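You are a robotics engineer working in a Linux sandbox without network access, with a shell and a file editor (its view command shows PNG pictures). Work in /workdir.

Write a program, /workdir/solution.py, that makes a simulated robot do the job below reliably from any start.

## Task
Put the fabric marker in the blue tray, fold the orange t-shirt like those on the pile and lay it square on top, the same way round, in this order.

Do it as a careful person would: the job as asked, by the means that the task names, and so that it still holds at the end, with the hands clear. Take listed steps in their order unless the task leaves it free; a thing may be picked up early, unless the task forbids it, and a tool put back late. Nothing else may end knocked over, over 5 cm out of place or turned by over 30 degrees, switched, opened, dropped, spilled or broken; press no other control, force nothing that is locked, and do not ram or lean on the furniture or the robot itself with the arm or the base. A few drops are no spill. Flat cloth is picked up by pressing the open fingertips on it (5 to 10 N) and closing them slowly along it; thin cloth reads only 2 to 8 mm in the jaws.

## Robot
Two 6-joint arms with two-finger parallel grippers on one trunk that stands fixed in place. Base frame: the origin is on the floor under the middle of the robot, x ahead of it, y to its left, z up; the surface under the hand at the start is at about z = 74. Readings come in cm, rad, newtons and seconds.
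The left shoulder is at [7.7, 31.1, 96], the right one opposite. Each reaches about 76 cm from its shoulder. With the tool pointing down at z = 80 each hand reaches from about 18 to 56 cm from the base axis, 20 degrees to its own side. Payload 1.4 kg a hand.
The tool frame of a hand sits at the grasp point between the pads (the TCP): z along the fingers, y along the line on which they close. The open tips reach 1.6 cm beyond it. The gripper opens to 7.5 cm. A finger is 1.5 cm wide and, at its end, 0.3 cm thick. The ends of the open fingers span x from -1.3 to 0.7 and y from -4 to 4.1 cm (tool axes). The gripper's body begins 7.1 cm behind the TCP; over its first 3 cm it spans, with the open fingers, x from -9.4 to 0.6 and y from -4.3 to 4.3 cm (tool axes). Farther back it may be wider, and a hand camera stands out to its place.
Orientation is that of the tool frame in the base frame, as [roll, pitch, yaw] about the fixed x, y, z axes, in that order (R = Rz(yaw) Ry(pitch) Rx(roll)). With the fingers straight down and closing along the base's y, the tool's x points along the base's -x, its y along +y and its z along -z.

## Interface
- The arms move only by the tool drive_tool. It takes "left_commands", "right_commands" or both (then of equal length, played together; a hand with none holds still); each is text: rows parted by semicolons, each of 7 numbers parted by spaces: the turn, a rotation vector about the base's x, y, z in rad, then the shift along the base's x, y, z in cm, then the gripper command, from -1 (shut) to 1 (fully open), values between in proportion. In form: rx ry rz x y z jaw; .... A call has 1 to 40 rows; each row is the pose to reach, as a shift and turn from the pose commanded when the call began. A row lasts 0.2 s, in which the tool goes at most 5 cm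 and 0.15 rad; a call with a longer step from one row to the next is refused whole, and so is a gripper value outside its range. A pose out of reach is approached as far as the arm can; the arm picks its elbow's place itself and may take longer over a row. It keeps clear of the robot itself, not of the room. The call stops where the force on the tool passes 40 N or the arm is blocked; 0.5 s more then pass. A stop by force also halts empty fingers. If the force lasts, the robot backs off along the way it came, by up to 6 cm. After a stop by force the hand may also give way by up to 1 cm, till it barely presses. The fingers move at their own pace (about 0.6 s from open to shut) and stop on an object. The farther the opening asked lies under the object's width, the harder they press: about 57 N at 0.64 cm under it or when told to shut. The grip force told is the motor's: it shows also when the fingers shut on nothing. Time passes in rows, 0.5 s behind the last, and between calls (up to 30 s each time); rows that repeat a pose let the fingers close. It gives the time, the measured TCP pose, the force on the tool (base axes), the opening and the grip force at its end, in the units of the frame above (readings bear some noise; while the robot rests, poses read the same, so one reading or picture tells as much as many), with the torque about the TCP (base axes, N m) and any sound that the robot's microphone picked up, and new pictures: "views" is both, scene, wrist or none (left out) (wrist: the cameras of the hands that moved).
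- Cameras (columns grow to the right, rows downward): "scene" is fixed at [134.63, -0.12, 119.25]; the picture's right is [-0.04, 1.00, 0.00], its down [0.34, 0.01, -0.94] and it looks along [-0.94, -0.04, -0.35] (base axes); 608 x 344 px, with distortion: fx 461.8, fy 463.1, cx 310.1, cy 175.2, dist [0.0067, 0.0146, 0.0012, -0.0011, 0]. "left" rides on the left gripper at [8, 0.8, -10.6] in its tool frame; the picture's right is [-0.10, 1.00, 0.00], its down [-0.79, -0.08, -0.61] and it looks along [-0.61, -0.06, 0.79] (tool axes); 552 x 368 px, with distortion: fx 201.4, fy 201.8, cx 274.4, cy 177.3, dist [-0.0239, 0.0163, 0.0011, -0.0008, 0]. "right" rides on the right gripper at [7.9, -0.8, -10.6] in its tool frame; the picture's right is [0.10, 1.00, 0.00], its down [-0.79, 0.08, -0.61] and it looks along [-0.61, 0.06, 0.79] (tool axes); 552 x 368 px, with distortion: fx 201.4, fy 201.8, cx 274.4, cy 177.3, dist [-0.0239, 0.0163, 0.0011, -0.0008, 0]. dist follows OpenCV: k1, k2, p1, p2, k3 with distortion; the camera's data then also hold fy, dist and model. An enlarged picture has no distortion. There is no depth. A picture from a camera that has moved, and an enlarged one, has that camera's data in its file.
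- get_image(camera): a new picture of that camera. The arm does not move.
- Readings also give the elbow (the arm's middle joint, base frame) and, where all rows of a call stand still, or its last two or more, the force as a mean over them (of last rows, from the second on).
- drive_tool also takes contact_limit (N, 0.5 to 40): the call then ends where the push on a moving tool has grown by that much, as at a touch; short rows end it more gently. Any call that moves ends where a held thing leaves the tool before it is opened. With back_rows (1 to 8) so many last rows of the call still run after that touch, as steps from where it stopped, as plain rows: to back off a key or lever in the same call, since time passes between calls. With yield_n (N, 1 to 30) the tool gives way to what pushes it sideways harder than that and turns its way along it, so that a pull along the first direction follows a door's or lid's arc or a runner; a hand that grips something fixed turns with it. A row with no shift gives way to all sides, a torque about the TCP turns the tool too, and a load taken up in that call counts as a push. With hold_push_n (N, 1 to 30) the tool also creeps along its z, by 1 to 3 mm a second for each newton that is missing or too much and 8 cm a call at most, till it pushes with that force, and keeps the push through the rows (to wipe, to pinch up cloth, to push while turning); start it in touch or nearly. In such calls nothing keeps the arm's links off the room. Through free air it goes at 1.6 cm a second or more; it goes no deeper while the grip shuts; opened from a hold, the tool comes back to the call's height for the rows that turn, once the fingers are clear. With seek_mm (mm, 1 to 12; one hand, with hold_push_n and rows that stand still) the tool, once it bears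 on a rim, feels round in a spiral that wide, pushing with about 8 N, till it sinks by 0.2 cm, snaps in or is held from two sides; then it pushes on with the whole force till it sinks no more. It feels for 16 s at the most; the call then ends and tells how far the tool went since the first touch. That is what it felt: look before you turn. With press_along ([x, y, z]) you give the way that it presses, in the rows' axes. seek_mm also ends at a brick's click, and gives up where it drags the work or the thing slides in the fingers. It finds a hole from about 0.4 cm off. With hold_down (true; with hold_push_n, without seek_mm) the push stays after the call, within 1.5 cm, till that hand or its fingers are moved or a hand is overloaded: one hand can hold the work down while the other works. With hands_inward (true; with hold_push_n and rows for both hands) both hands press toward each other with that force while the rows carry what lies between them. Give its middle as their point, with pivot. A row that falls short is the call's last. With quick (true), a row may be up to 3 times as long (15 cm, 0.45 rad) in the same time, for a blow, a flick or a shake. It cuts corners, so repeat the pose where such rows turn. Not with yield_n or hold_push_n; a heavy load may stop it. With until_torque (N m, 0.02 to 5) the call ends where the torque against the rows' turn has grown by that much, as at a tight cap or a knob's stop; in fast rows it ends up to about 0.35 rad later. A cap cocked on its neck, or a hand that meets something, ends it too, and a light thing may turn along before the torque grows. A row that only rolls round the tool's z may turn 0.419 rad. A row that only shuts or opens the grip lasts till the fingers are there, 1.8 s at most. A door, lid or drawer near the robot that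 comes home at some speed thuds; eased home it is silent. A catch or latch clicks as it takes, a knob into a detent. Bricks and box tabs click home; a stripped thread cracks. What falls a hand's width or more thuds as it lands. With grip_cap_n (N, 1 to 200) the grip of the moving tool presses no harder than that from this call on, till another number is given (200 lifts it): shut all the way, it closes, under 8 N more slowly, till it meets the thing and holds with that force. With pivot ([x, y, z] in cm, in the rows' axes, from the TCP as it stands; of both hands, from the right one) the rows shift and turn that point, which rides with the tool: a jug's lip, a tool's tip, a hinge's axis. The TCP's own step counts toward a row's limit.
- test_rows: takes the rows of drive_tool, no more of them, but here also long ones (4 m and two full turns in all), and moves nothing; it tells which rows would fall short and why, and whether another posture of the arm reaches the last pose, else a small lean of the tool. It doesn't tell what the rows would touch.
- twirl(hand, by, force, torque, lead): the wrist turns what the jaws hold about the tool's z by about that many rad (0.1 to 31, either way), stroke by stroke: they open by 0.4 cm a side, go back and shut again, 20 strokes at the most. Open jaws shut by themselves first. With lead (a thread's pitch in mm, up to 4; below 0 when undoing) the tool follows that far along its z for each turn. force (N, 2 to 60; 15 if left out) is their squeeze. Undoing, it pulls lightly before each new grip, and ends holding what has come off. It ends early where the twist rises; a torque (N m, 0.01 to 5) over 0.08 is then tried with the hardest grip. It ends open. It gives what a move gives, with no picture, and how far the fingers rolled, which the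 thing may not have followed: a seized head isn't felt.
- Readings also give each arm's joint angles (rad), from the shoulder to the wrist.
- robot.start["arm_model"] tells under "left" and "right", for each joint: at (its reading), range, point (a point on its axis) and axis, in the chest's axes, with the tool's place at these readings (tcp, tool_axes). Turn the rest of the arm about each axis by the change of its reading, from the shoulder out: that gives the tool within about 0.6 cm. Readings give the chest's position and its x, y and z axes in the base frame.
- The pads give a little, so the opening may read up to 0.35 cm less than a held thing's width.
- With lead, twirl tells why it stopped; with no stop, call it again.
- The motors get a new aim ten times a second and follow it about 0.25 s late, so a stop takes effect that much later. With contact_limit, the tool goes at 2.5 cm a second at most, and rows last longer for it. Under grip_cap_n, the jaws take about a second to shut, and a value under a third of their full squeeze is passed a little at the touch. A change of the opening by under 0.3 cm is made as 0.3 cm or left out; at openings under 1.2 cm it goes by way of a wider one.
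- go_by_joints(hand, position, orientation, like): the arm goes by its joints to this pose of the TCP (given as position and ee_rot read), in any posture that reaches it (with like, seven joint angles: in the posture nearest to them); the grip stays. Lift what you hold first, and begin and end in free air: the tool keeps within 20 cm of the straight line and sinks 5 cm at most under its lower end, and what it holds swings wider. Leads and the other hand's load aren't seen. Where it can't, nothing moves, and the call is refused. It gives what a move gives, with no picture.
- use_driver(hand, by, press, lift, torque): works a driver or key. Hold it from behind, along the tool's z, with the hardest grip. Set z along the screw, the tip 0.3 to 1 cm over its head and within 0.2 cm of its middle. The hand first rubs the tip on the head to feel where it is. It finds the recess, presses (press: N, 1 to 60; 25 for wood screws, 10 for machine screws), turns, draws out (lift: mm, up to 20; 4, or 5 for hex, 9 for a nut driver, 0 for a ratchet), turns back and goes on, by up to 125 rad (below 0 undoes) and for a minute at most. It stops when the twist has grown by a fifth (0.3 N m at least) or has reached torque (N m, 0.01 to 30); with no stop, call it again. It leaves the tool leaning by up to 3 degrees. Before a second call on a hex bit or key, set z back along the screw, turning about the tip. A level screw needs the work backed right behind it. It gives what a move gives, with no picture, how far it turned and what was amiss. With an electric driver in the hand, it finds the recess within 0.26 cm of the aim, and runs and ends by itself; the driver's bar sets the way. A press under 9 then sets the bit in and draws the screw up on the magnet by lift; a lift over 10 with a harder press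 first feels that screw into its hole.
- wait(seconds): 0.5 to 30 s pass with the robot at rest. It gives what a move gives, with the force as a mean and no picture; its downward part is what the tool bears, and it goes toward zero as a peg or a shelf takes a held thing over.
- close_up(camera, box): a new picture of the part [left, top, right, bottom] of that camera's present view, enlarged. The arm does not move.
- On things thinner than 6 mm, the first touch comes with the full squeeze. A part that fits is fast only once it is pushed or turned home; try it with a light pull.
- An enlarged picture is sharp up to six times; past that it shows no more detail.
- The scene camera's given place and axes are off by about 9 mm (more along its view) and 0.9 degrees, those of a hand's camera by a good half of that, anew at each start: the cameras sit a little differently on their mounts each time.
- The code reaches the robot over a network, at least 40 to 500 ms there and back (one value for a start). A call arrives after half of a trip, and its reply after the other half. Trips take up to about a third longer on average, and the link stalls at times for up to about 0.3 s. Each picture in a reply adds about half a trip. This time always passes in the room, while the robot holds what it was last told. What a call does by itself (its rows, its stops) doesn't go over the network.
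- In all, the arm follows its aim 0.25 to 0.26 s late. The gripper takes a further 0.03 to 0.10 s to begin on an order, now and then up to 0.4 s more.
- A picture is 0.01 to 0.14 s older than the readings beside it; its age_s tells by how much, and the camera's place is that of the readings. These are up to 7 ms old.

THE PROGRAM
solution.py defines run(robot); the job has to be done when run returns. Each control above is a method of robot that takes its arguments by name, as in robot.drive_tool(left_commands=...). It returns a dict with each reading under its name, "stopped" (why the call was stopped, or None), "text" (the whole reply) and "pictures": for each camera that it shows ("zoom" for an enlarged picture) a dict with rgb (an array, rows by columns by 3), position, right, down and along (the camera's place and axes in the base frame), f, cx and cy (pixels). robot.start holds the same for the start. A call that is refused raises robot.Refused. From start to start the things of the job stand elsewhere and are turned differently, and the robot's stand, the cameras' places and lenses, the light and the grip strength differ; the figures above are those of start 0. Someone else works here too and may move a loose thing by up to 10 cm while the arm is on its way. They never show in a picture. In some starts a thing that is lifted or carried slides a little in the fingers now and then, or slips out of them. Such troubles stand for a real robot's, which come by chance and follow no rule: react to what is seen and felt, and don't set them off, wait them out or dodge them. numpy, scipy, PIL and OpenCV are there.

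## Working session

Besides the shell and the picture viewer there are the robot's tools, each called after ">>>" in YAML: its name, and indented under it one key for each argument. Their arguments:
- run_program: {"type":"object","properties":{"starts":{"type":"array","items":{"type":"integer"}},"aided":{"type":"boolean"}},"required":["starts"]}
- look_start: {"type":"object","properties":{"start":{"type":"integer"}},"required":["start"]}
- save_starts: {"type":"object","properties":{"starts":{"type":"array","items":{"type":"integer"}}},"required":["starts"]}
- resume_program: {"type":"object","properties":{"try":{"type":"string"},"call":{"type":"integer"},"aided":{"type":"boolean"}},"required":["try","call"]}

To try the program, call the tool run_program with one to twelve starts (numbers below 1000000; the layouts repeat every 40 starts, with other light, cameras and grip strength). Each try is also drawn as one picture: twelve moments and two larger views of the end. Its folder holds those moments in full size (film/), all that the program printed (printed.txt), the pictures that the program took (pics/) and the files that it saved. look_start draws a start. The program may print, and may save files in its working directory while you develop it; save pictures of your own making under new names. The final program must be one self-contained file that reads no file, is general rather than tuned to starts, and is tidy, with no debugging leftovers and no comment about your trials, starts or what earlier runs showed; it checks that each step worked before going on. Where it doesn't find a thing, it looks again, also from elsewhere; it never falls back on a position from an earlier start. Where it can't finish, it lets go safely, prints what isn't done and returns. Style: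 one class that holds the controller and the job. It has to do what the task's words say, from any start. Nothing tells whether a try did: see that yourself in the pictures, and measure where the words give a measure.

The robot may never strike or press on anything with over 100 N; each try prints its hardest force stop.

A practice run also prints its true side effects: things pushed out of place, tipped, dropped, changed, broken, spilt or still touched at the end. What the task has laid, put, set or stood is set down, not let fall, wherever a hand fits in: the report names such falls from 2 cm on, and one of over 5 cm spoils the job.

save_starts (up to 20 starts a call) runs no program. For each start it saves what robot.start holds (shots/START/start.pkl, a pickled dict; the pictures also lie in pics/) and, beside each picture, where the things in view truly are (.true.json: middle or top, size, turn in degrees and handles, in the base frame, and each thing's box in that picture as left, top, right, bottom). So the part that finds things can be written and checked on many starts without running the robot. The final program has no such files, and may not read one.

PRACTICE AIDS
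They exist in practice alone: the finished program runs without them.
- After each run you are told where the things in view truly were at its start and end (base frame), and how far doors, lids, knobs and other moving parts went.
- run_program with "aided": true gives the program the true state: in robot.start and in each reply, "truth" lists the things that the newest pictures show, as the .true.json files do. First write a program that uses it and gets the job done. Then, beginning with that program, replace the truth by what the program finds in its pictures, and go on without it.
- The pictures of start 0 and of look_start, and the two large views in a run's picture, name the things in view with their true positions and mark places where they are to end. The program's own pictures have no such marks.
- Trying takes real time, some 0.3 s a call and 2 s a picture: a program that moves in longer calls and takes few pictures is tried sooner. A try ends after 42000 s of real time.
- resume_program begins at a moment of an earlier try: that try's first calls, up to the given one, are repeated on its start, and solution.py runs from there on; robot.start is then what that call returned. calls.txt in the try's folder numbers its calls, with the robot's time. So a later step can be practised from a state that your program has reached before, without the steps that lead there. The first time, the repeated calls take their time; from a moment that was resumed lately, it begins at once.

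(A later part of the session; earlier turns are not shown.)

```bash
cd /workdir; cat src/a_base.py; cat src/f_run.py; cat dev/mkpb.py
```

```text
"""Puts the fabric marker in the blue tray, then folds the t-shirt onto the pile.

Lengths are in cm, angles in rad. A hand's pose is the point between its fingertips and
the tool's axes, both in the frame of a map of the table that is made at the start.
"""
import re
from contextlib import suppress
from math import acos, asin, atan2, cos, hypot, pi, sin

import cv2
import numpy as np
from scipy import ndimage
from scipy.spatial.transform import Rotation

HANDS = ("left", "right")
SIDE = {"left": 1, "right": -1}
UP = np.array([0.0, 0.0, 1.0])
DOWN = np.diag([-1.0, 1.0, -1.0])

TABLE = 74.0                            # height of the table top
BENCH = (16.0, 76.0, -54.0, 52.0)       # the part of it in use: x from, to, y from, to
CELLS = 4.0                             # cells per cm in which things are outlined
CLOTH = 0.45                            # thickness of a garment lying flat
MARKER_LENGTH, MARKER_RADIUS, MARKER_CAP = 13.6, 0.85, 4.7
PILE_FRINGE = 0.5                       # how far the pile's layers reach beyond the outline of its top
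TRAY_FLOOR, TRAY_RIM = 0.4, 3.0         # heights over the table
TRAY_INSIDE = np.array([17.0, 7.0])

SHOULDER = {"left": np.array([6.0, 30.0, 96.0]), "right": np.array([6.0, -30.0, 96.0])}
UPPER_ARM, FOREARM, ELBOW_SET, WRIST = 26.4, 25.224, 0.2402, 7.4
WRIST_TO_TCP = np.array([4.4, 0.0, 16.63])
TCP_TO_TIP = 1.6
WRIST_RANGE = 1.96
OPEN = 7.5
STILL_ROWS = 4                          # end a long move, in which an arm may have begun to sway
STIFFNESS = np.array([8000.0, 8000.0, 8000.0, 1000.0, 1000.0, 1000.0])     # N cm / rad
FRICTION_LAG = np.radians([0.28, 0.7, 0.7, 0.5, 0.5, 0.35])
SAG = np.array([0.0, 2.2e-4, 0.0, 6.8e-4, 6.5e-4, 0.0])                   # unread give, rad / cm of lever

# An arm's errors: joint offsets, the tool's shift and turn, the shoulder's shift and tilt, the share of SAG.
ERROR_SPREAD = np.array([0.008] * 3 + [0.05] * 3 + [0.25] * 3 + [0.006] * 3 + [1.0, 1.0, 0.5] + [0.003] * 2 + [0.1])
ERROR_MEAN = np.array([0.0] * 16 + [-0.0155, 1.0]) / ERROR_SPREAD
POSE_NOISE = np.array([0.13] * 3 + [0.005] * 3)


def turn(vector):
    return cv2.Rodrigues(np.asarray(vector, float))[0]


def turn_vector(matrix):
    return Rotation.from_matrix(matrix).as_rotvec()


def unit(angle):
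    return np.array([cos(angle), sin(angle), 0.0])


def wrap(angle, period=2 * pi):
    return (angle + period / 2) % period - period / 2


def tool(yaw, pitch=0.0):
    """Axes of a hand that points down, faces along yaw and has its fingers pitched forward."""
    return turn(UP * yaw) @ turn([0, -pitch, 0]) @ DOWN


def eased(count):
    """Fractions of a way, one for each row, that start and end gently."""
    t = (np.arange(count) + 0.5) / count
    speed = np.minimum(1, np.minimum(t, 1 - t) / min(0.5, 2.5 / count))
    return np.cumsum(speed) / speed.sum()


def around(point, radius):
    return point[0] - radius, point[0] + radius, point[1] - radius, point[1] + radius


def is_bare(tint):
    return (tint.min(axis=-1) > 0.22) & (tint.max(axis=-1) < 1.4 * tint.min(axis=-1))


def is_orange(tint):
    return (tint[..., 0] > 1.7 * tint[..., 2]) & (tint[..., 0] > tint[..., 1])


def is_blue(tint):
    return tint[..., 2] > 1.7 * tint[..., 0]


class Failed(Exception):
    """A step cannot be finished."""


class ShirtFolder:
    def __init__(self, robot):
        self.robot = robot
        self.last = robot.start
        self.sift = cv2.SIFT_create(contrastThreshold=0.012, edgeThreshold=8)
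        self.map_views = []
        self.scene_pose = self.shirt = self.pile = None
        self.finger_mask, self.table_colour = {}, {}
        self.mount_shift = {hand: np.zeros(3) for hand in HANDS}
        self.arm_error = {hand: ERROR_MEAN for hand in HANDS}
        self.sightings = {hand: [] for hand in HANDS}
        self.commanded, self.goal, self.joints, self.drag, self.trim = {}, {}, {}, {}, {}
        self.not_reached = {}
        for hand in HANDS:
            self.take_over(hand, self.last[hand + "_grip_width"])

    # ---------------------------------------------------------------- kinematics

    @staticmethod
    def inverse(hand, tcp, axes):
        """Joint angles for a pose of the TCP, or None where it is too far."""
        x, y, z = tcp - axes @ WRIST_TO_TCP - SHOULDER[hand]
        heading = atan2(y, x)
        local = turn(-UP * heading) @ axes
        pitch = atan2(local[0, 2], -local[2, 2])
        out, high = hypot(x, y) - 2 - WRIST * sin(pitch), z + WRIST * cos(pitch)
        span = hypot(out, high)
        if not 2 < span < UPPER_ARM + FOREARM:
            return None
        upper = atan2(high, out) + acos((UPPER_ARM ** 2 + span ** 2 - FOREARM ** 2) / (2 * UPPER_ARM * span))
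        fore = atan2(high - UPPER_ARM * sin(upper), out - UPPER_ARM * cos(upper)) - ELBOW_SET
        roll = asin(np.clip(local[1, 2], -1, 1))
        rest = (turn([0, -pitch, 0]) @ turn([roll, 0, 0]) @ DOWN).T @ local
        return np.array([heading, pi / 2 - upper, upper - fore, pi / 2 + fore - pitch, roll,
                         atan2(rest[1, 0], rest[0, 0])])

    @staticmethod
    def forward(hand, q):
        upper = pi / 2 - q[1]
        fore = upper - q[2]
        pitch = pi / 2 + fore - q[3]
        out = 2 + UPPER_ARM * cos(upper) + FOREARM * cos(fore + ELBOW_SET) + WRIST * sin(pitch)
        high = UPPER_ARM * sin(upper) + FOREARM * sin(fore + ELBOW_SET) - WRIST * cos(pitch)
        axes = turn(UP * q[0]) @ turn([0, -pitch, 0]) @ turn([q[4], 0, 0]) @ DOWN @ turn(UP * q[5])
        return SHOULDER[hand] + unit(q[0]) * out + UP * high + axes @ WRIST_TO_TCP, axes

    def jacobian(self, hand, q):
        tcp, axes = self.forward(hand, q)
        columns = []
        for step in np.eye(6) * 1e-4:
            moved, turned = self.forward(hand, q + step)
            spin = turned @ axes.T
            columns.append([*(moved - tcp), spin[2, 1], spin[0, 2], spin[1, 0]])
        return np.array(columns).T / 1e-4

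    def in_reach(self, hand, tip, axes, margin=0.08):
        q = self.inverse(hand, tip - axes[:, 2] * TCP_TO_TIP, axes)
        return q is not None and min(2.05 - q[1], q[2] - 0.4, 3.0 - q[2], 1.53 - abs(q[3]), 1.53 - abs(q[4])) > margin

    @staticmethod
    def leaned(hand, tip, axes, angle):
        """The axes with the fingers leaned away from the shoulder."""
        away = tip - SHOULDER[hand]
        return turn(np.array([away[1], -away[0], 0]) / hypot(*away[:2]) * angle) @ axes

    def lean_needed(self, hand, tip, axes, least=0.0):
        def first(angles):
            return next((a for a in angles if self.in_reach(hand, tip, self.leaned(hand, tip, axes, a))), None)
        rough = first(np.arange(least, 1.6, 0.12))
        if rough is None:
            raise Failed(f"the {hand} hand cannot reach {np.round(tip).tolist()}")
        return rough if rough == least else first(rough - 0.02 * np.arange(5, -1, -1))

    # ---------------------------------------------------------------- where the hands truly are

    def reading(self, hand):
        return (np.array(self.last[hand + "_position"], float),
                Rotation.from_euler("xyz", self.last[hand + "_ee_rot"]).as_matrix())

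    def error_terms(self, hand, q):
        """How each of an arm's errors, as large as its spread, shifts and turns the TCP."""
        tcp, axes = self.forward(hand, q)
        terms = np.zeros((6, len(ERROR_SPREAD)))
        terms[:, :6] = jacobian = self.jacobian(hand, q)
        terms[:3, 6:9] = terms[3:, 9:12] = axes
        terms[:3, 12:15] = np.eye(3)
        x, y, z = tcp - SHOULDER[hand]
        terms[:, 15:17] = [[0, z], [-z, 0], [y, -x], [1, 0], [0, 1], [0, 0]]
        terms[:, 17] = jacobian @ (-jacobian[2] * SAG)
        return terms * ERROR_SPREAD

    def true_pose(self, hand):
        """The fingertips' place and the tool's axes now."""
        tcp, axes = self.reading(hand)
        error = self.error_terms(hand, self.read_joints(hand)) @ self.arm_error[hand]
        axes = turn(error[3:]) @ axes
        return tcp + error[:3] + axes[:, 2] * TCP_TO_TIP, axes

    def read_joints(self, hand):
        q = self.inverse(hand, *self.reading(hand))
        return self.joints[hand] if q is None else q

    def motor_pose(self, hand, tip, axes, least_lean=0.0, error=np.zeros(6)):
        """The joint angles to read for a true pose, the lean and the twist that it takes to be in
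        reach, and the arm's error there."""
        twist = 0.0
        for _ in range(2 if error.any() else 3):
            read_axes = turn(-error[3:]) @ axes @ turn(UP * twist)
            lean = self.lean_needed(hand, tip - error[:3], read_axes, least_lean)
            read_axes = self.leaned(hand, tip - error[:3], read_axes, lean)
            tcp = tip - error[:3] - read_axes[:, 2] * TCP_TO_TIP
            q = self.inverse(hand, tcp, read_axes)
            for _ in range(3):
                excess = q[5] - np.clip(q[5], -WRIST_RANGE, WRIST_RANGE)
                twisted = self.inverse(hand, tcp, read_axes @ turn(UP * -excess)) if excess else None
                if twisted is not None:
                    q, read_axes, twist = twisted, read_axes @ turn(UP * -excess), twist - excess
            error = self.error_terms(hand, q) @ self.arm_error[hand]
            error[:3] += np.cross(error[3:], read_axes[:, 2] * TCP_TO_TIP)
        return q, lean, twist, error

    def reaches(self, hand, tip, axes):
        """Whether the hand can take this pose as it is."""
        try:
            q, lean, _, _ = self.motor_pose(hand, tip, axes)
        except Failed:
            return False
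        return lean == 0 and abs(q[5]) < WRIST_RANGE - 0.05

    def is_clear(self, hand, tip, axes, push):
        """Whether the robot itself is out of the way when the hand pushes down at this pose."""
        q = self.motor_pose(hand, tip, axes)[0]
        row = (*self.forward(hand, self.pushing(hand, q, push)), self.goal[hand][2])
        return "fall short" not in self.robot.test_rows(**{hand + "_commands": self.as_text(hand, [row])})["text"]

    # ---------------------------------------------------------------- motion

    def shortfalls(self):
        """The hands that fell short in the last call, each with the row's number and the distance."""
        found = {hand: re.search(r"\(row (\d+):.*?short by ([\d.]+)", str(value))
                 for key, value in self.last.items() for hand in HANDS if key.startswith(hand) and "reach" in key}
        return {hand: (int(match[1]), float(match[2])) if match else (1, 99.0) for hand, match in found.items()}

    def last_aim(self, hand, rows):
        """The pose that stays commanded when a call has ended with a row that fell short."""
        short = self.shortfalls()
        number = min(row for row, _ in short.values())
        before, row = ([(*self.commanded[hand], 0.0)] + rows)[number - 1:number + 1]
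        missed = short[hand][1] / (np.linalg.norm(row[0] - before[0]) + 1e-3) if hand in short else 0
        return self.between(before, row, [max(1 - missed, 0.1)])[0][:2]

    def aim_after_stop(self, hand):
        """The pose that is commanded after a stop. A blocked arm may have swayed on, so it is told that pose anew."""
        if "blocked" in self.last["stopped"]:
            with suppress(self.robot.Refused):
                self.robot.go_by_joints(hand=hand, position=self.last[hand + "_position"],
                                        orientation=self.last[hand + "_ee_rot"], like=self.last[hand + "_joint angles"])
        return self.reading(hand)

    def take_over(self, hand, width, aim=None):
        """Plan on from where the hand is."""
        self.commanded[hand] = aim or self.reading(hand)
        self.joints[hand] = self.read_joints(hand)
        self.drag[hand], self.trim[hand] = np.zeros(6), np.zeros(3)
        self.goal[hand] = (*self.true_pose(hand), width)

    def motor_path(self, hand, path, push):
        """TCP commands for a path: leaned where it is far, and with the arm's errors, its
        friction and its give under a downward push allowed for."""
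        tips, leans, errors = [], [], [np.zeros(6)]
        for (before, _, _), (tip, axes, _) in zip([self.goal[hand]] + path, path):
            self.trim[hand] = self.trim[hand] * np.exp(-np.linalg.norm(tip - before) / 40)
            tips.append(tip + self.trim[hand])
            _, lean, _, error = self.motor_pose(hand, tips[-1], axes, 0.0, errors[-1])
            leans.append(lean)
            errors.append(error)
        index = np.arange(len(path))
        leans = (np.array(leans) - 0.06 * abs(index[:, None] - index)).max(axis=1)
        pushes = np.interp(np.linspace(0, 1, len(path)), np.linspace(0, 1, np.size(push)), np.ravel(push))
        commands = []
        for tip, (_, axes, width), lean, error, force in zip(tips, path, leans, errors[1:], pushes):
            q = self.motor_pose(hand, tip, axes, lean, error)[0]
            self.drag[hand] = np.clip(self.drag[hand] + (q - self.joints[hand]) / 0.004, -1, 1)
            self.joints[hand] = q
            commands.append((*self.forward(hand, self.pushing(hand, q + FRICTION_LAG * self.drag[hand], force)), width))
        return commands

    def pushing(self, hand, q, force):
        return q - force * self.jacobian(hand, q)[2] / STIFFNESS if force else q

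    @staticmethod
    def between(a, b, parts):
        spin = turn_vector(b[1] @ a[1].T)
        return [(a[0] + (b[0] - a[0]) * t, turn(spin * t) @ a[1], a[2] + (b[2] - a[2]) * t) for t in parts]

    def row_size(self, hand, a, b, step, angle, joint_angle):
        """The way between two poses, in rows of at most this step, turn and turn of a joint."""
        size = max(np.linalg.norm(b[0] - a[0]) / step, np.linalg.norm(turn_vector(b[1] @ a[1].T)) / angle)
        joints = [self.inverse(hand, *pose[:2]) for pose in (a, b)] if joint_angle else [None]
        return size if any(q is None for q in joints) else max(size, abs(joints[1] - joints[0]).max() / joint_angle)

    def subdivided(self, begin, paths, step, angle, joint_angle=None):
        """The hands' paths in step with each other, in rows within these limits. With a limit for
        the joints, they also start and end gently."""
        length = max(len(path) for path in paths.values())
        rows, now = {hand: [] for hand in paths}, dict(begin)
        for i in range(length):
            then = {hand: path[min(i, len(path) - 1)] for hand, path in paths.items()}
            size = max(self.row_size(hand, now[hand], then[hand], step, angle, joint_angle) for hand in paths)
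            count = max(1, int(np.ceil(size - 1e-6)))
            parts = list(range(1, count + 1))
            if joint_angle and size > 0.45:
                parts += [0.35] * (i == 0) + [count - 0.45, count - 0.13] * (i == length - 1)
            for hand in paths:
                rows[hand] += self.between(now[hand], then[hand], np.sort(parts) / count)
            now = then
        return rows

    def as_text(self, hand, rows):
        tcp, axes = self.commanded[hand]
        return "; ".join(" ".join(f"{v:.4f}" for v in (*turn_vector(r @ axes.T), *(p - tcp),
                                                      np.clip(2 * w / OPEN - 1, -1, 1))) for p, r, w in rows)

    def move(self, step, push, **paths):
        """Take the hands through their waypoints (tip, axes, opening); None keeps a value.
        Tells whether they got there."""
        for hand, path in paths.items():
            filled = [self.goal[hand]]
            for point in path:
                filled.append(tuple(old if new is None else new for old, new in zip(filled[-1], point)))
            paths[hand] = [(np.asarray(tip, float), axes, width) for tip, axes, width in filled[1:]]
        paths = self.subdivided(self.goal, paths, step, 0.13)
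        commands = {hand: self.motor_path(hand, path, push) for hand, path in paths.items()}
        begin = {hand: (*self.commanded[hand], self.goal[hand][2]) for hand in paths}
        rows = self.subdivided(begin, commands, 4.95, 0.149, 0.22)
        if any(np.linalg.norm(path[-1][0] - self.goal[hand][0]) > 10 for hand, path in paths.items()):
            rows = {hand: own + own[-1:] * STILL_ROWS for hand, own in rows.items()}
        for first in range(0, len(next(iter(rows.values()))), 40):
            part = {hand: all_rows[first:first + 40] for hand, all_rows in rows.items()}
            self.last = self.robot.drive_tool(**{hand + "_commands": self.as_text(hand, part[hand]) for hand in part})
            if self.last["stopped"] or self.shortfalls():
                gaps = [[row[0] for row in path] - self.true_pose(hand)[0] for hand, path in paths.items()]
                done = int(np.linalg.norm(gaps, axis=2).sum(axis=0).argmin())
                self.not_reached = {hand: path[min(done + 1, len(path) - 1):] for hand, path in paths.items()}
                for hand in paths:
                    aim = self.aim_after_stop(hand) if self.last["stopped"] else self.last_aim(hand, part[hand])
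                    self.take_over(hand, paths[hand][done][2], aim)
                return False
            for hand in paths:
                self.commanded[hand] = part[hand][-1][:2]
        for hand in paths:
            self.goal[hand] = paths[hand][-1]
        return True

    def must_move(self, step=4.0, push=0.0, slack=0.0, **paths):
        """As move, but it may end short by the slack. What a stop leaves of the way is tried once
        more, slowly, unless force stopped it."""
        for speed in (step, min(step, 1.5)):
            if self.move(speed, push, **paths):
                return
            paths = self.not_reached
            if all(np.linalg.norm(path[-1][0] - self.goal[hand][0]) < slack for hand, path in paths.items()):
                return
            if "force" in str(self.last["stopped"]):
                break
        raise Failed(f"an arm did not get through ({self.last['stopped'] or 'it fell short'})")

    def settle(self, *hands):
        """Let the next moves make up for what the soft arms miss of their goals."""
        for hand in hands:
            self.trim[hand] = self.trim[hand] + np.clip(self.goal[hand][0] - self.true_pose(hand)[0], -1.5, 1.5)

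    def opening(self, hand):
        return self.last[hand + "_grip_width"]
    # ---------------------------------------------------------------- the job

    def withdraw(self):
        """Set down whatever is held and take both hands away."""
        self.put_down(*HANDS)
        for hand in HANDS:
            if np.linalg.norm(self.goal[hand][0] - self.rest_pose(hand)[0]) > 1:
                self.rise(hand)

    def work(self, undone):
        """Do the steps in their order, striking each from the list once it is seen to be done."""
        views = self.survey()
        self.pile = self.search("pile", self.find_pile, views)
        tray = self.stow_marker(views)
        marker_step = undone.pop(0)
        self.fold_shirt()
        views = self.look_at_pile()
        fault = self.pile_fault(views)
        if not fault:
            undone.pop()
        undone.insert(0, marker_step)
        marker = (self.locate_marker(views, tray, around(tray["middle"], 14))
                  or self.search("marker", lambda seen: self.locate_marker(seen, tray)))
        if not self.in_tray(marker, tray, -1.2):
            self.stow_marker(self.tour(self.look) + self.scene_views())
        undone.pop(0)
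        if fault:
            raise Failed(fault)

    def run(self):
        undone = ["putting the marker in the tray", "folding the t-shirt neatly onto the pile"]
        try:
            self.work(undone)
            print("Done: the marker is in the tray and the t-shirt lies folded on the pile.")
        except Exception as trouble:    # whatever ends the job, the hands have to let go
            print(f"Not done: {' and '.join(undone)}, since {trouble}.")
            try:
                self.withdraw()
            except (Failed, self.robot.Refused) as trouble:
                print(f"The hands could not be taken back, since {trouble}.")


def run(robot):
    ShirtFolder(robot).run()
"""mkpb.py : dev build whose fold takes parameters from VAR, keyed by the start's readings"""
import pickle,sys,glob,numpy as np
def build(variants,extra=''):
    src=''.join(open(f).read() for f in sorted(glob.glob('/workdir/src/*.py')))
    def sub(a,b):
        nonlocal src
        assert src.count(a)==1,a
        src=src.replace(a,b)
    sub('    PRESS = 8.5 ','    LIFT=8; LAY=8; DROP=3; START=3.1; CROSS=0.5; SHIFT=0.6; GAPE=5.0; RPITCH=0.42\n    PRESS = 8.5 ')
    sub('/ 2 - 0.5\n        edges','/ 2 - self.CROSS\n        edges')
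    sub('facing, t) for t in eased(8)])','facing, t) for t in eased(self.LIFT)])')
    sub('/ 2 + 3.1) + leftward * 0.6','/ 2 + self.START) + leftward * self.SHIFT')
    sub('pile["angle"], 1) for t in eased(3)]','pile["angle"], 1) for t in eased(self.DROP)]')
    sub('arc(0.9 * t) for t in eased(8)','arc(0.9 * t) for t in eased(self.LAY)')
    sub('facing), 5.0','facing), self.GAPE'); sub('"right": 0.42}','"right": self.RPITCH}')
    keys={}
    for k in variants:
        st=pickle.load(open(f'/workdir/shots/{k}/start.pkl','rb')); keys[k]=[*st['left_position'],*st['right_position'],*st['pictures']['scene']['position']]
    tail=f"\nKEYS={ {k:[float(x) for x in v] for k,v in keys.items()} }\nVAR={variants}\n"+'''def which(robot):
    s=robot.start; v=np.array([*s["left_position"],*s["right_position"],*s["pictures"]["scene"]["position"]])
    return min(KEYS,key=lambda k:np.abs(v-KEYS[k]).sum())
'''
    log=open('/workdir/dev/d_log.py').read().replace('SHOTS={3:24,6:14,7:17}','SHOTS={}')
    open('/workdir/solution.py','w').write(src+log+extra+tail); compile(src+log+extra+tail,'s','exec')
def pb(starts,F,sign=1):
    g=np.array([1,1,-1,1,1,1,-1,-1,-1,1,-1]); M=np.array([np.roll(g,i) for i in range(11)]+[-np.ones(11,int)])*sign
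    return {k:{a:b for f,m in zip(F,row) for a,b in f[int(m>0)].items()} for k,row in zip(starts,M)}
```

```bash
cd /workdir; cat src/b_see.py src/c_find.py
```

```text
    # ---------------------------------------------------------------- pictures

    @staticmethod
    def new_view(picture, camera):
        u, _, vt = np.linalg.svd(np.array([picture["right"], picture["down"], picture["along"]], float).T)
        lens = np.array([[picture["f"], 0, picture["cx"]], [0, picture.get("fy", picture["f"]), picture["cy"]],
                         [0, 0, 1]], float)
        return {"camera": camera, "rgb": np.ascontiguousarray(picture["rgb"]), "lens": lens,
                "dist": np.array(picture.get("dist", [0] * 5), float),
                "place": np.array(picture["position"], float), "axes": u @ vt}

    @staticmethod
    def project(view, points):
        """Pixels of points; far outside the picture for those behind or beside the camera."""
        local = (points - view["place"]) @ view["axes"]
        depth = np.maximum(local[..., 2], 1e-3)
        x, y = np.clip(local[..., 0] / depth, -3, 3), np.clip(local[..., 1] / depth, -3, 3)
        k1, k2, p1, p2, k3 = view["dist"]
        r = x * x + y * y
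        gain = 1 + r * (k1 + r * (k2 + r * k3))
        gain = np.where(r < 3.5, gain, 1)
        u = x * gain + 2 * p1 * x * y + p2 * (r + 2 * x * x)
        v = y * gain + 2 * p2 * x * y + p1 * (r + 2 * y * y)
        (fx, _, cx), (_, fy, cy) = view["lens"][:2]
        return np.stack([np.where(local[..., 2] > 0, fx * u + cx, -99), fy * v + cy], -1)

    @staticmethod
    def rays(view, pixels):
        flat = cv2.undistortPoints(np.array(pixels, float).reshape(-1, 1, 2), view["lens"], view["dist"])
        return np.c_[flat.reshape(-1, 2), np.ones(len(flat))]

    @staticmethod
    def grid(box, height, scale):
        """Points of a level rectangle; rows run along x and columns along y."""
        x, y = np.meshgrid(np.arange(box[0], box[1], 1 / scale), np.arange(box[2], box[3], 1 / scale), indexing="ij")
        return np.stack([x, y, np.full_like(x, height)], -1)

    def sample(self, view, points):
        """The view's colours at a grid of points, and which of them it shows."""
        pixels = self.project(view, points).astype(np.float32)
        free = np.ones(view["rgb"].shape[:2], np.uint8)
        if view["camera"] in self.finger_mask:
            free[self.finger_mask[view["camera"]]] = 0
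        free[[0, 1, -2, -1]] = free[:, [0, 1, -2, -1]] = 0
        return (cv2.remap(view["rgb"], pixels, None, cv2.INTER_LINEAR).astype(np.float32),
                cv2.remap(free, pixels, None, cv2.INTER_NEAREST) > 0)

    def find_table_colour(self, views):
        """The colour that the bare table has in a camera; it is the palest thing in its views."""
        samples = (self.sample(view, self.grid(BENCH, TABLE, 1.0)) for view in views)
        colours = np.concatenate([colours[shown] for colours, shown in samples]) + 1
        palest = colours[colours.min(axis=1) >= np.percentile(colours.min(axis=1), 80)]
        self.table_colour[views[0]["camera"]] = np.median(colours[is_bare(colours / np.median(palest, axis=0))], axis=0)

    def find_specks(self, view):
        """Note the marks of the bare table top, described as seen from straight above."""
        scale = 7.0
        colours, shown = self.sample(view, self.grid(BENCH, TABLE, scale))
        level = np.log(cv2.cvtColor(colours, cv2.COLOR_RGB2GRAY) + 8)
        detail = np.clip(128 + 250 * (level - cv2.blur(cv2.blur(level, (29, 29)), (29, 29))), 0, 255).astype(np.uint8)
        bare = shown & is_bare(cv2.blur(colours, (5, 5)) / self.table_colour[view["camera"]])
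        points = self.sift.detect(detail, cv2.erode(bare.astype(np.uint8), np.ones((7, 7))))
        points = list({(round(p.pt[0]), round(p.pt[1]), round(p.size)): p for p in points if p.size > 2.6}.values())
        for point in points:
            point.angle = 0
        view["specks"] = None
        if len(points) >= 12:
            points, marks = self.sift.compute(detail, points)
            xy = np.array([p.pt[::-1] for p in points]) / scale + [BENCH[0], BENCH[2]]
            view["specks"] = {"xy": xy, "marks": marks / (np.linalg.norm(marks, axis=1, keepdims=True) + 1e-6),
                              "rays": self.rays(view, self.project(view, np.c_[xy, np.full(len(xy), TABLE)]))}

    @staticmethod
    def common_specks(a, b, within):
        """Indices of the specks that two views share."""
        a, b = a["specks"], b["specks"]
        if a is None or b is None:
            return [], []
        unlike = 2 - 2 * a["marks"] @ b["marks"].T
        for axis in (0, 1):
            unlike[abs(a["xy"][:, None, axis] - b["xy"][:, axis]) > within] = 4
        best, each = unlike.argmin(axis=1), np.arange(len(unlike))
        first, second = np.partition(unlike, 1, axis=1)[:, :2].T
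        sure = (unlike.argmin(axis=0)[best] == each) & (first < 0.7 * second) & (first < 0.35)
        i, j = each[sure], best[sure]
        if len(i) < 10:
            return [], []
        fits = cv2.findHomography(a["xy"][i], b["xy"][j], cv2.RANSAC, 0.3)[1]
        if fits is None or fits.sum() < 10:
            return [], []
        return i[fits[:, 0] > 0], j[fits[:, 0] > 0]

    @staticmethod
    def on_table(place, directions):
        return place + directions * ((TABLE - place[..., 2]) / directions[..., 2])[..., None]

    @staticmethod
    def fit(misses, count, rounds):
        """Robust least squares on pixel misses, for unknowns with a prior spread of one.
        Gives the unknowns, what the pixels alone know of them, and the misses' sizes."""
        x = np.zeros(count)
        for _ in range(rounds):
            miss = misses(x)
            size = np.linalg.norm(miss, axis=1)
            weight = 0.7 / np.sqrt(1 + (size / max(1.5 * np.median(size), 0.5)) ** 2)[:, None]
            slope = np.stack([((misses(x + step) - miss) * weight).ravel() for step in np.eye(count) * 1e-3], 1) / 1e-3
            known = slope.T @ slope
            x = x - np.linalg.solve(known + np.eye(count), slope.T @ (miss * weight).ravel() + x)
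        return x, known, np.linalg.norm(misses(x), axis=1)

    # ---------------------------------------------------------------- calibration

    def hand_view(self, hand):
        view = self.new_view(self.robot.get_image(camera=hand)["pictures"][hand], hand)
        tcp, axes = self.reading(hand)
        view.update(tcp=tcp, tool=axes, terms=self.error_terms(hand, self.read_joints(hand)),
                    mount=(axes.T @ (view["place"] - tcp), axes.T @ view["axes"]))
        return view

    def camera_pose(self, view, error):
        """Where a hand's camera is when the TCP is off its reading by this shift and turn."""
        axes = turn(error[3:]) @ view["tool"]
        return (view["tcp"] + error[:3] + axes @ (view["mount"][0] + self.mount_shift[view["camera"]]),
                axes @ view["mount"][1])

    def scene_view(self, box=BENCH, heights=(TABLE, TABLE + 8)):
        """An enlarged scene picture of a part of the bench."""
        whole = self.new_view(self.robot.start["pictures"]["scene"], "scene")
        if self.scene_pose:
            whole["place"], whole["axes"] = self.scene_pose
        corners = self.project(whole, np.array([[x, y, z] for x in box[:2] for y in box[2:] for z in heights], float))
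        size = whole["rgb"].shape[1::-1]
        low, high = np.clip(corners.min(axis=0), 0, np.subtract(size, 20)), np.clip(corners.max(axis=0), 20, size)
        reply = self.robot.close_up(camera="scene", box=[int(v) for v in (*low, *high)])
        view = self.new_view(reply["pictures"]["zoom"], "scene")
        view["place"], view["axes"] = whole["place"], whole["axes"]
        return view

    def find_fingers(self, hand, views):
        """Mask the open fingers in a hand's camera, and place the camera by their tips."""
        view = views[0]
        light = np.max([cv2.GaussianBlur(v["rgb"].max(axis=2).astype(np.float32), (0, 0), 0.7)
                        / np.percentile(v["rgb"].max(axis=2), 75) for v in views], axis=0)
        dark = cv2.morphologyEx((light < 0.62).astype(np.uint8), cv2.MORPH_OPEN, np.ones((2, 2)))
        tips = np.array([[0.3, -3.95, TCP_TO_TIP], [0.3, 3.95, TCP_TO_TIP]])
        expected = self.project(view, view["tcp"] + tips @ view["tool"].T)
        middle, level = expected.mean(axis=0).astype(int)
        dark[:level - 50] = 0
        dark[level + 125:, middle - 110:middle + 110] = 1
        parts = cv2.connectedComponents(dark)[1]
        gripper = np.logical_or.accumulate(parts == parts[-1, middle], axis=0)
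        self.finger_mask[hand] = cv2.dilate(gripper.astype(np.uint8), np.ones((9, 9))) > 0
        tops, seen = (~gripper).sum(axis=0), []
        for u in expected[:, 0].astype(int):
            columns = np.arange(u - 40, u + 41)
            seen.append([columns[tops[columns] <= tops[columns].min() + 2].mean(), tops[columns].min()])
        offsets = seen - expected
        if abs(offsets).max() < 38 and (abs(offsets[0] - offsets[1]) < (36, 12)).all():
            rays = self.rays(view, seen)

            def misses(x):
                local = (tips - view["mount"][0] - 1.2 * x) @ view["mount"][1]
                return (local[:, :2] / local[:, 2:] - rays[:, :2]) * view["lens"][0, 0]
            self.mount_shift[hand] = 1.2 * self.fit(misses, 3, 3)[0]

    def adjust(self, views, misses, rounds):
        """Place views, the hands' first, as the arms' errors and the scene camera's allow,
        so that their misses in pixels are least. Gives the misses' sizes."""
        common = 6 + 2 * len(ERROR_MEAN)

        def placed(x):
            for k, view in enumerate(views):
                if view["camera"] in HANDS:
                    arm_error = ERROR_MEAN + x[6:common].reshape(2, -1)[HANDS.index(view["camera"])]
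                    error = view["terms"] @ arm_error + x[common:].reshape(-1, 6)[k] * POSE_NOISE
                    place, axes = self.camera_pose(view, error)
                    yield {**view, "place": place, "axes": axes, "error": error}
                else:
                    yield {**view, "place": view["place"] + 0.8 * x[:3], "axes": turn(0.01 * x[3:6]) @ view["axes"]}

        count = common + 6 * sum(view["camera"] in HANDS for view in views)
        x, _, sizes = self.fit(lambda x: misses(list(placed(x))), count, rounds)
        for view, new in zip(views, list(placed(x))):
            view.update(new)
        return sizes

    def accept(self, view, doubt):
        """Take a placed view as a measure of its arm's errors, or of the scene camera's place."""
        hand = view["camera"]
        if hand in HANDS:
            self.note_sighting(view, view["error"], np.diag((doubt * POSE_NOISE) ** 2))
            self.goal[hand] = (*self.true_pose(hand), self.goal[hand][2])
        else:
            self.scene_pose = view["place"], view["axes"]

    def make_map(self, views):
        """Adjust all cameras and both arms' errors until the views agree on the table's specks."""
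        for view in views:
            self.find_specks(view)
        links = []
        for a in range(len(views)):
            for b in range(a):
                shared = list(zip(*self.common_specks(views[a], views[b], 9.0)))
                links += [(a, b, views[a]["specks"]["rays"][i], views[b]["specks"]["rays"][j])
                          for i, j in shared[::len(shared) // 40 + 1]]
        if len(links) < 100:
            return False
        first, second, first_rays, second_rays = (np.array(column) for column in zip(*links))
        source, target = np.r_[first, second], np.r_[second, first]
        source_rays, target_rays = np.r_[first_rays, second_rays], np.r_[second_rays, first_rays]
        focal = np.array([min(view["lens"][0, 0], 700) for view in views])
        reach = [np.linalg.norm(self.on_table(views[k]["place"], views[k]["axes"] @ ray) - views[k]["place"]) ** 2
                 / (views[k]["place"][2] - TABLE) / focal[k] for k, ray in zip(source, source_rays)]
        sharper = np.array(reach) <= np.roll(reach, len(links))
        source, target, source_rays, target_rays = (a[sharper] for a in (source, target, source_rays, target_rays))

        def misses(placed):
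            places, axes = (np.array([view[key] for view in placed]) for key in ("place", "axes"))
            points = self.on_table(places[source], np.einsum("nij,nj->ni", axes[source], source_rays))
            local = np.einsum("nij,ni->nj", axes[target], points - places[target])
            return (local[:, :2] / local[:, 2:] - target_rays[:, :2]) * focal[target, None]

        sizes = self.adjust(views, misses, 7)
        if np.median(sizes) > 1.2:
            return False
        for k, view in enumerate(views):
            if ((source == k) | (target == k))[sizes < 1.5].sum() >= 25:
                self.find_specks(view)
                self.map_views.append(view)
                self.accept(view, 0.0)
        return True

    def edge_distances(self, view):
        """How far each pixel lies outside orange cloth; less than zero inside it."""
        cloth = ndimage.binary_fill_holes(is_orange((view["rgb"] + 1.0) / self.table_colour[view["camera"]]))
        cloth = ndimage.binary_opening(cloth, np.ones((3, 3)))
        free = np.pad(~self.finger_mask.get(view["camera"], cloth & False), 1)
        free = ndimage.binary_erosion(free, iterations=3)[1:-1, 1:-1]
        inner, outer = cloth & ~ndimage.binary_erosion(cloth), ~cloth & ndimage.binary_dilation(cloth)
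        return np.where(cloth, 0.5 - ndimage.distance_transform_edt(~(outer & free)),
                        ndimage.distance_transform_edt(~(inner & free)) - 0.5)

    def align_by_shirt(self, views):
        """Calibrate a camera that is too glaring to show specks by the flat shirt's outline."""
        points = self.shirt["points"]
        cells = np.round((points[:, :2] - points[:, :2].min(axis=0)) * CELLS).astype(int) + 1
        mask = np.zeros(cells.max(axis=0) + 2, bool)
        mask[tuple(cells.T)] = True
        outline = points[~ndimage.binary_erosion(mask)[tuple(cells.T)]][::5]
        distances = [self.edge_distances(view) for view in views]
        for rounds in (8, 6):
            shown = [outline[self.sample(view, outline[None])[1][0]] for view in views]

            def misses(placed):
                return 0.5 * np.concatenate([
                    ndimage.map_coordinates(distance, self.project(view, seen).T[::-1], order=1, mode="nearest")
                    for view, seen, distance in zip(placed, shown, distances)])[:, None]
            sizes = self.adjust(views, misses, rounds)
        if np.median(sizes) > 1.0:
            raise Failed(f"the {views[0]['camera']} camera shows too little of the table")
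        for view in views:
            self.accept(view, 1.0)

    def note_sighting(self, view, error, doubt):
        """Refit an arm's errors with one more measurement of them."""
        hand = view["camera"]
        weight = np.linalg.inv(doubt + np.diag(POSE_NOISE ** 2))
        self.sightings[hand].append((view["terms"].T @ weight @ view["terms"], view["terms"].T @ weight @ error))
< truncated lines 269-335 >
..._view((*BENCH[:2], *span)) for span in ((BENCH[2], middle + 8), (middle - 8, BENCH[3]))]

    def survey(self):
        """Look over the bench with all cameras, calibrate them and the arms on it, and find the shirt."""
        for shift in ((0, 0, 0), (3, 0, -2), (-2, 0, 2)):
            views = self.tour(self.hand_view, shift) + self.scene_views()
            by_camera = {camera: [view for view in views if view["camera"] == camera] for camera in (*HANDS, "scene")}
            for camera, own in by_camera.items():
                if camera in HANDS:
                    self.find_fingers(camera, own)
                self.find_table_colour(own)
            if self.make_map(views):
                break
        else:
            raise Failed("the pictures of the table do not agree")
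        self.shirt = self.search("shirt", self.find_shirt, self.map_views)
        for own in by_camera.values():
            loose = [view for view in own if not any(view is other for other in self.map_views)]
            if len(loose) > len(own) / 2:
                self.align_by_shirt(loose)
        return views

    # ---------------------------------------------------------------- finding things

    def tints(self, view, points):
        """Colours as parts of the bare table's, and which of the points the view shows."""
        colours, shown = self.sample(view, points)
        return (colours + 1) / self.table_colour[view["camera"]], shown

    @staticmethod
    def sharpness(view, points):
        rays = view["place"] - points
        return min(view["lens"][0, 0], 700) * rays[..., 2] ** 2 / (rays ** 2).sum(axis=-1) ** 1.5

    def blend(self, views, points):
        """The views' tints at a grid of points, each weighed by how sharply it shows them."""
        total, weights = 0, 1e-12
        for view in views:
            tints, shown = self.tints(view, points)
            weight = shown * self.sharpness(view, points) ** 3
            total, weights = total + tints * weight[..., None], weights + weight
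        return (total / weights[..., None]).astype(np.float32), weights > 1e-9

    @staticmethod
    def hull(mask):
        """The convex hull of a mask's largest cluster."""
        mask = ndimage.binary_opening(mask, np.ones((2, 2)))
        labels, count = ndimage.label(ndimage.binary_dilation(mask, np.ones((9, 9))))
        filled = np.zeros(mask.shape, np.uint8)
        if count:
            cells = np.argwhere(mask & (labels == np.bincount(labels[mask]).argmax()))
            cv2.fillConvexPoly(filled, cv2.convexHull(cells[:, ::-1].astype(np.int32)), 1)
        return filled > 0

    def patches(self, views, box, heights, has_colour, share=0.6, convex=False):
        """The patches that have a colour at all these heights in that share of the views,
        each as its points, the largest first."""
        mask = True
        for height in heights:
            points = self.grid(box, height, CELLS)
            hits = count = 0
            for view in views:
                tints, shown = self.tints(view, points)
                coloured = self.hull(shown & has_colour(tints)) if convex else has_colour(tints)
                hits, count = hits + (shown & coloured), count + (shown & (coloured | (tints.max(axis=2) > 0.35)))
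            mask = mask & (hits > share * count)
        mask = ndimage.binary_opening(ndimage.binary_fill_holes(mask), np.ones((5, 5)))
        labels, count = ndimage.label(mask)
        return sorted((points[labels == k + 1] for k in range(count)), key=len, reverse=True)

    @staticmethod
    def rectangle(points, angle):
        """Middle, length and width of a patch that lies along this angle."""
        axes = np.array([unit(angle), unit(angle + pi / 2), UP])
        local = points @ axes.T
        spans = []
        for along, across in ((0, 1), (1, 0)):
            lanes = np.round(local[:, across]).astype(int)
            lanes -= lanes.min()
            index = np.unique(lanes)
            spans.append([np.percentile(ndimage.minimum(local[:, along], lanes, index), 30),
                          np.percentile(ndimage.maximum(local[:, along], lanes, index), 70)])
        return np.r_[np.mean(spans, axis=1), local[0, 2]] @ axes, *(np.ptp(spans, axis=1) + 1 / CELLS)

    @staticmethod
    def mirror_axis(points, angles):
        """Of these angles, the one about which a patch is most alike on both sides, and how alike."""
        xy = (points[:, :2] - points[:, :2].mean(axis=0)) * CELLS
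        half = int(np.ceil(np.linalg.norm(xy, axis=1).max())) + 3
        origin = xy[0] - np.round(xy[0]) - half
        mask = np.zeros((2 * half + 1,) * 2, np.float32)
        mask[tuple(np.round(xy - origin).astype(int).T)] = 1
        likeness = []
        for angle in angles:
            across = unit(angle + pi / 2)[:2]
            mirrored = xy[::3] - 2 * np.outer(xy[::3] @ across, across)
            likeness.append(ndimage.map_coordinates(mask, (mirrored - origin).T, order=1).mean())
        return angles[np.argmax(likeness)], max(likeness)

    @staticmethod
    def long_axis(points):
        _, size, degrees = cv2.minAreaRect(points[:, :2].astype(np.float32))
        return np.radians(degrees) + (size[0] < size[1]) * pi / 2

    def find_shirt(self, views):
        """The flat shirt: the middle of its hem, its angle toward the collar, and its measures."""
        found = self.patches(views, BENCH, [TABLE + CLOTH / 2], is_orange)
        if not found or len(found[0]) < 1150 * CELLS ** 2:
            return None
        points = found[0]
        angle = self.mirror_axis(points, np.arange(0, pi, 0.04))[0]
        angle, likeness = self.mirror_axis(points, angle + np.arange(-0.04, 0.04, 0.003))
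        middle = points.mean(axis=0)
        u, v = (points - middle) @ unit(angle), (points - middle) @ unit(angle + pi / 2)
        if u[abs(v) > 0.9 * abs(v).max()].mean() < 0:
            angle, u, v = angle + pi, -u, -v
        hem = np.median([u[abs(v - lane) < 0.5].min() for lane in range(-10, 11, 2)])
        if likeness < 0.95:
            return None
        collar = np.percentile(u, 99.9)
        return {"points": points, "hem": middle + unit(angle) * hem, "angle": wrap(angle), "u": u - hem, "v": v,
                "length": collar - hem, "half_span": np.ptp(v) / 2,
                "chest": self.texture(views, middle + unit(angle) * (collar - 11), angle, (9, 6))[0]}

    def texture(self, views, middle, angle, half_size):
        """The fine pattern of a level rectangle."""
        local = self.grid((-half_size[0], half_size[0], -half_size[1], half_size[1]), 0.0, CELLS)
        tints, shown = self.blend(views, middle + local @ turn(UP * angle).T)
        light = tints[..., 0] + tints[..., 1]
        level = np.log(np.where(shown, light, np.median(light[shown]) if shown.any() else 1))
        return cv2.GaussianBlur(level, (0, 0), 1) - cv2.GaussianBlur(level, (0, 0), 5), shown

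    def height_of(self, views, middle, angle, half_size, heights):
        """The height at which the views agree best on the pattern of a level rectangle."""
        scores = []
        for height in heights:
            seen = [self.texture([view], np.r_[middle[:2], height], angle, half_size) for view in views]
            seen = [pattern * shown for pattern, shown in seen if shown.mean() > 0.4]
            seen = [pattern / (np.linalg.norm(pattern) + 1e-6) for pattern in seen]
            scores.append(((sum(seen) ** 2).sum() - len(seen)) / len(seen) / (len(seen) - 1) if len(seen) > 1 else 0)
        return heights[np.argmax(scores)], max(scores)

    def find_chest(self, views, middle, angle):
        """How well the shirt's collar and print show on a level rectangle, and where from its middle."""
        pattern = self.texture(views, middle, angle, (14, 11))[0]
        match = cv2.matchTemplate(pattern, self.shirt["chest"], cv2.TM_CCOEFF_NORMED)
        return match.max(), np.array(np.unravel_index(match.argmax(), match.shape)) / CELLS - 5

    def find_pile(self, views, box=BENCH):
        """The pile's top: its middle, its angle toward the collar, its length and its width."""
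        found = [points for points in self.patches(views, box, [TABLE + 1.5], is_orange, 0.75)
                 if 200 < len(points) / CELLS ** 2 < 750]
        if not found:
            return None
        middle, angle = found[0].mean(axis=0), self.long_axis(found[0])
        top, agreement = self.height_of(views, middle, angle, (8, 7), TABLE + np.arange(1.5, 16, 0.5))
        top = self.height_of(views, middle, angle, (8, 7), top + np.arange(-0.4, 0.5, 0.1))[0]
        found = self.patches(views, around(middle, 18), [top - 0.8], is_orange, 0.85)
        if agreement < 0.15 or not found:
            return None
        points, angle = found[0], self.long_axis(found[0])
        middle = np.r_[points.mean(axis=0)[:2], top]
        angles = angle + np.arange(4) * pi / 2
        angle = angles[np.argmax([self.find_chest(views, middle, a)[0] for a in angles])]
        angle = self.mirror_axis(points, angle + np.arange(-0.12, 0.12, 0.005))[0]
        middle, length, width = self.rectangle(points, angle)
        return {"points": points, "middle": np.r_[middle[:2], top], "angle": wrap(angle),
                "length": length, "width": width}

    def find_tray(self, views):
        box = (BENCH[0], BENCH[1] + 4, BENCH[2] - 6, BENCH[3])
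        found = self.patches(views, box, [TABLE, TABLE + TRAY_RIM], is_blue, convex=True)
        if not found or len(found[0]) < 90 * CELLS ** 2:
            return None
        angle = self.long_axis(found[0])
        middle, length, width = self.rectangle(found[0], angle)
        return {"points": found[0], "middle": np.r_[middle[:2], TABLE + TRAY_FLOOR], "angle": angle,
                "length": length, "width": width}

    def marker_scores(self, view, joints, angles):
        """How well a view shows the marker lying along each angle with its cap's edge at each point,
        and whether all its parts stand out there."""
        ahead = np.c_[np.cos(angles), np.sin(angles), 0 * angles]
        beside = np.cross(ahead, view["place"] - joints)
        beside /= np.linalg.norm(beside, axis=1, keepdims=True)
        facing = np.cross(beside, ahead)

        def strip(begin, end, *offsets):
            """The mean levels of the colours along lines on or beside the marker."""
            lines = [joints + beside * offset + facing * max(0, MARKER_RADIUS ** 2 - offset ** 2) ** 0.5
                     for offset in offsets]
            points = [line + ahead * along for line in lines for along in np.linspace(begin, end, 2 + int(end - begin))]
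            tints, shown = self.tints(view, np.array(points))
            count = np.where(shown.mean(axis=0) >= 0.5, shown.sum(axis=0), np.nan)
            return (np.log(tints + 0.1) * shown[..., None]).sum(axis=0) / count[:, None]

        end = MARKER_LENGTH - MARKER_CAP - 0.5
        barrel, cap = strip(0.6, end, -0.5, 0, 0.5), strip(-3.8, -0.6, -0.5, 0.5)
        white, black = barrel.min(axis=1), cap.max(axis=1)
        flanks = white - np.array([strip(0.6, end, offset).min(axis=1) for offset in (-1.15, 1.15)])
        edge = (strip(0.2, 0.9, 0) - strip(-0.9, -0.2, 0)).min(axis=1)
        apart = np.min([abs(strip(-3.8, -0.6, offset) - cap).max(axis=1) for offset in (-1.7, 1.7)], axis=0)
        uneven = np.maximum(abs(strip(0.6, 3, -0.5, 0, 0.5) - barrel), abs(strip(-1.6, -0.6, -0.5, 0.5) - cap))
        scores = np.minimum(flanks.mean(axis=0), 0.6) + 0.3 * (white - black + edge) + 0.3 * np.minimum(apart, 0.5)
        distinct = ((flanks.min(axis=0) > 0.04) & (flanks.mean(axis=0) > 0.22)
                    & (white - black > 0.7) & (edge > 0.5) & (apart > 0.3)
                    & (uneven.max(axis=1) < 0.25) & (np.ptp(barrel, axis=1) < 0.2) & (np.ptp(cap, axis=1) < 0.35))
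        return np.nan_to_num(scores), distinct

    def fit_marker(self, view, cap):
        """The marker whose cap a view shows near this point, or None."""
        joint, angle = cap, 0.0
        for turns, shifts, sidesteps in ((np.arange(0, 2 * pi, 0.09), np.arange(0, 5, 0.6), np.arange(-2, 3) * 0.4),
                                         (np.arange(-5, 6) * 0.02, np.arange(-4, 5) * 0.15, np.arange(-4, 5) * 0.1)):
            angles, along, aside = (a.ravel() for a in np.meshgrid(angle + turns, shifts, sidesteps))
            joints = joint + np.c_[along * np.cos(angles) - aside * np.sin(angles),
                                   along * np.sin(angles) + aside * np.cos(angles), 0 * angles]
            scores, distinct = self.marker_scores(view, joints, angles)
            best = scores.argmax()
            joint, angle = joints[best], angles[best]
        middle = joint + unit(angle) * (MARKER_LENGTH / 2 - MARKER_CAP) - UP * MARKER_RADIUS
        return {"middle": middle, "angle": angle, "score": scores[best]} if distinct[best] else None

    def find_marker(self, views, box=BENCH, floor=TABLE):
        """The marker, known by a black cap with a white barrel behind it."""
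        scale = 6.0
        points = self.grid(box, floor + MARKER_RADIUS, scale)
        tints, shown = self.blend(views, points)
        tints = cv2.blur(tints, (3, 3))
        grey = shown & (tints.max(axis=2) < 1.7 * tints.min(axis=2))
        caps = []
        for limit in (0.35, 0.48, 0.62):
            labels, count = ndimage.label(ndimage.binary_opening(grey & (tints.max(axis=2) < limit), np.ones((5, 5))))
            for blob in (points[labels == k + 1] for k in range(count)):
                if 4 < len(blob) / scale ** 2 < 30 and all(np.linalg.norm(blob.mean(axis=0) - cap) > 1 for cap in caps):
                    caps.append(blob.mean(axis=0))
        found = []
        for cap in caps:
            showing = [view for view in views if self.sample(view, cap[None, None])[1].all()]
            fits = (self.fit_marker(view, cap) for view in sorted(showing, key=lambda v: -self.sharpness(v, cap))[:2])
            found.append(next(filter(None, fits), None))
        return max(filter(None, found), key=lambda marker: marker["score"], default=None)

    def search(self, name, find, views=None):
        """Find a thing in these views or, failing that, in new ones from all over the bench."""
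        found = views and find(views)
        for shift in ((0, 0, 0), (4, 0, 3)):
            found = found or find(self.tour(self.look, shift) + self.scene_views())
        if not found:
            raise Failed(f"the {name} was not found")
        return found

    def still_there(self, cloth, views):
        """Whether new views show cloth within 1 cm of wherever it was found."""
        points = cloth["points"][::len(cloth["points"]) // 3000 + 1]
        tints, shown = self.blend(views, points + np.array([unit(k * pi / 4) for k in range(8)])[:, None])
        missing = (shown & ~is_orange(tints) & (tints.max(axis=2) > 0.5)).all(axis=0)
        return missing.sum() <= 0.01 * shown.all(axis=0).sum()
```

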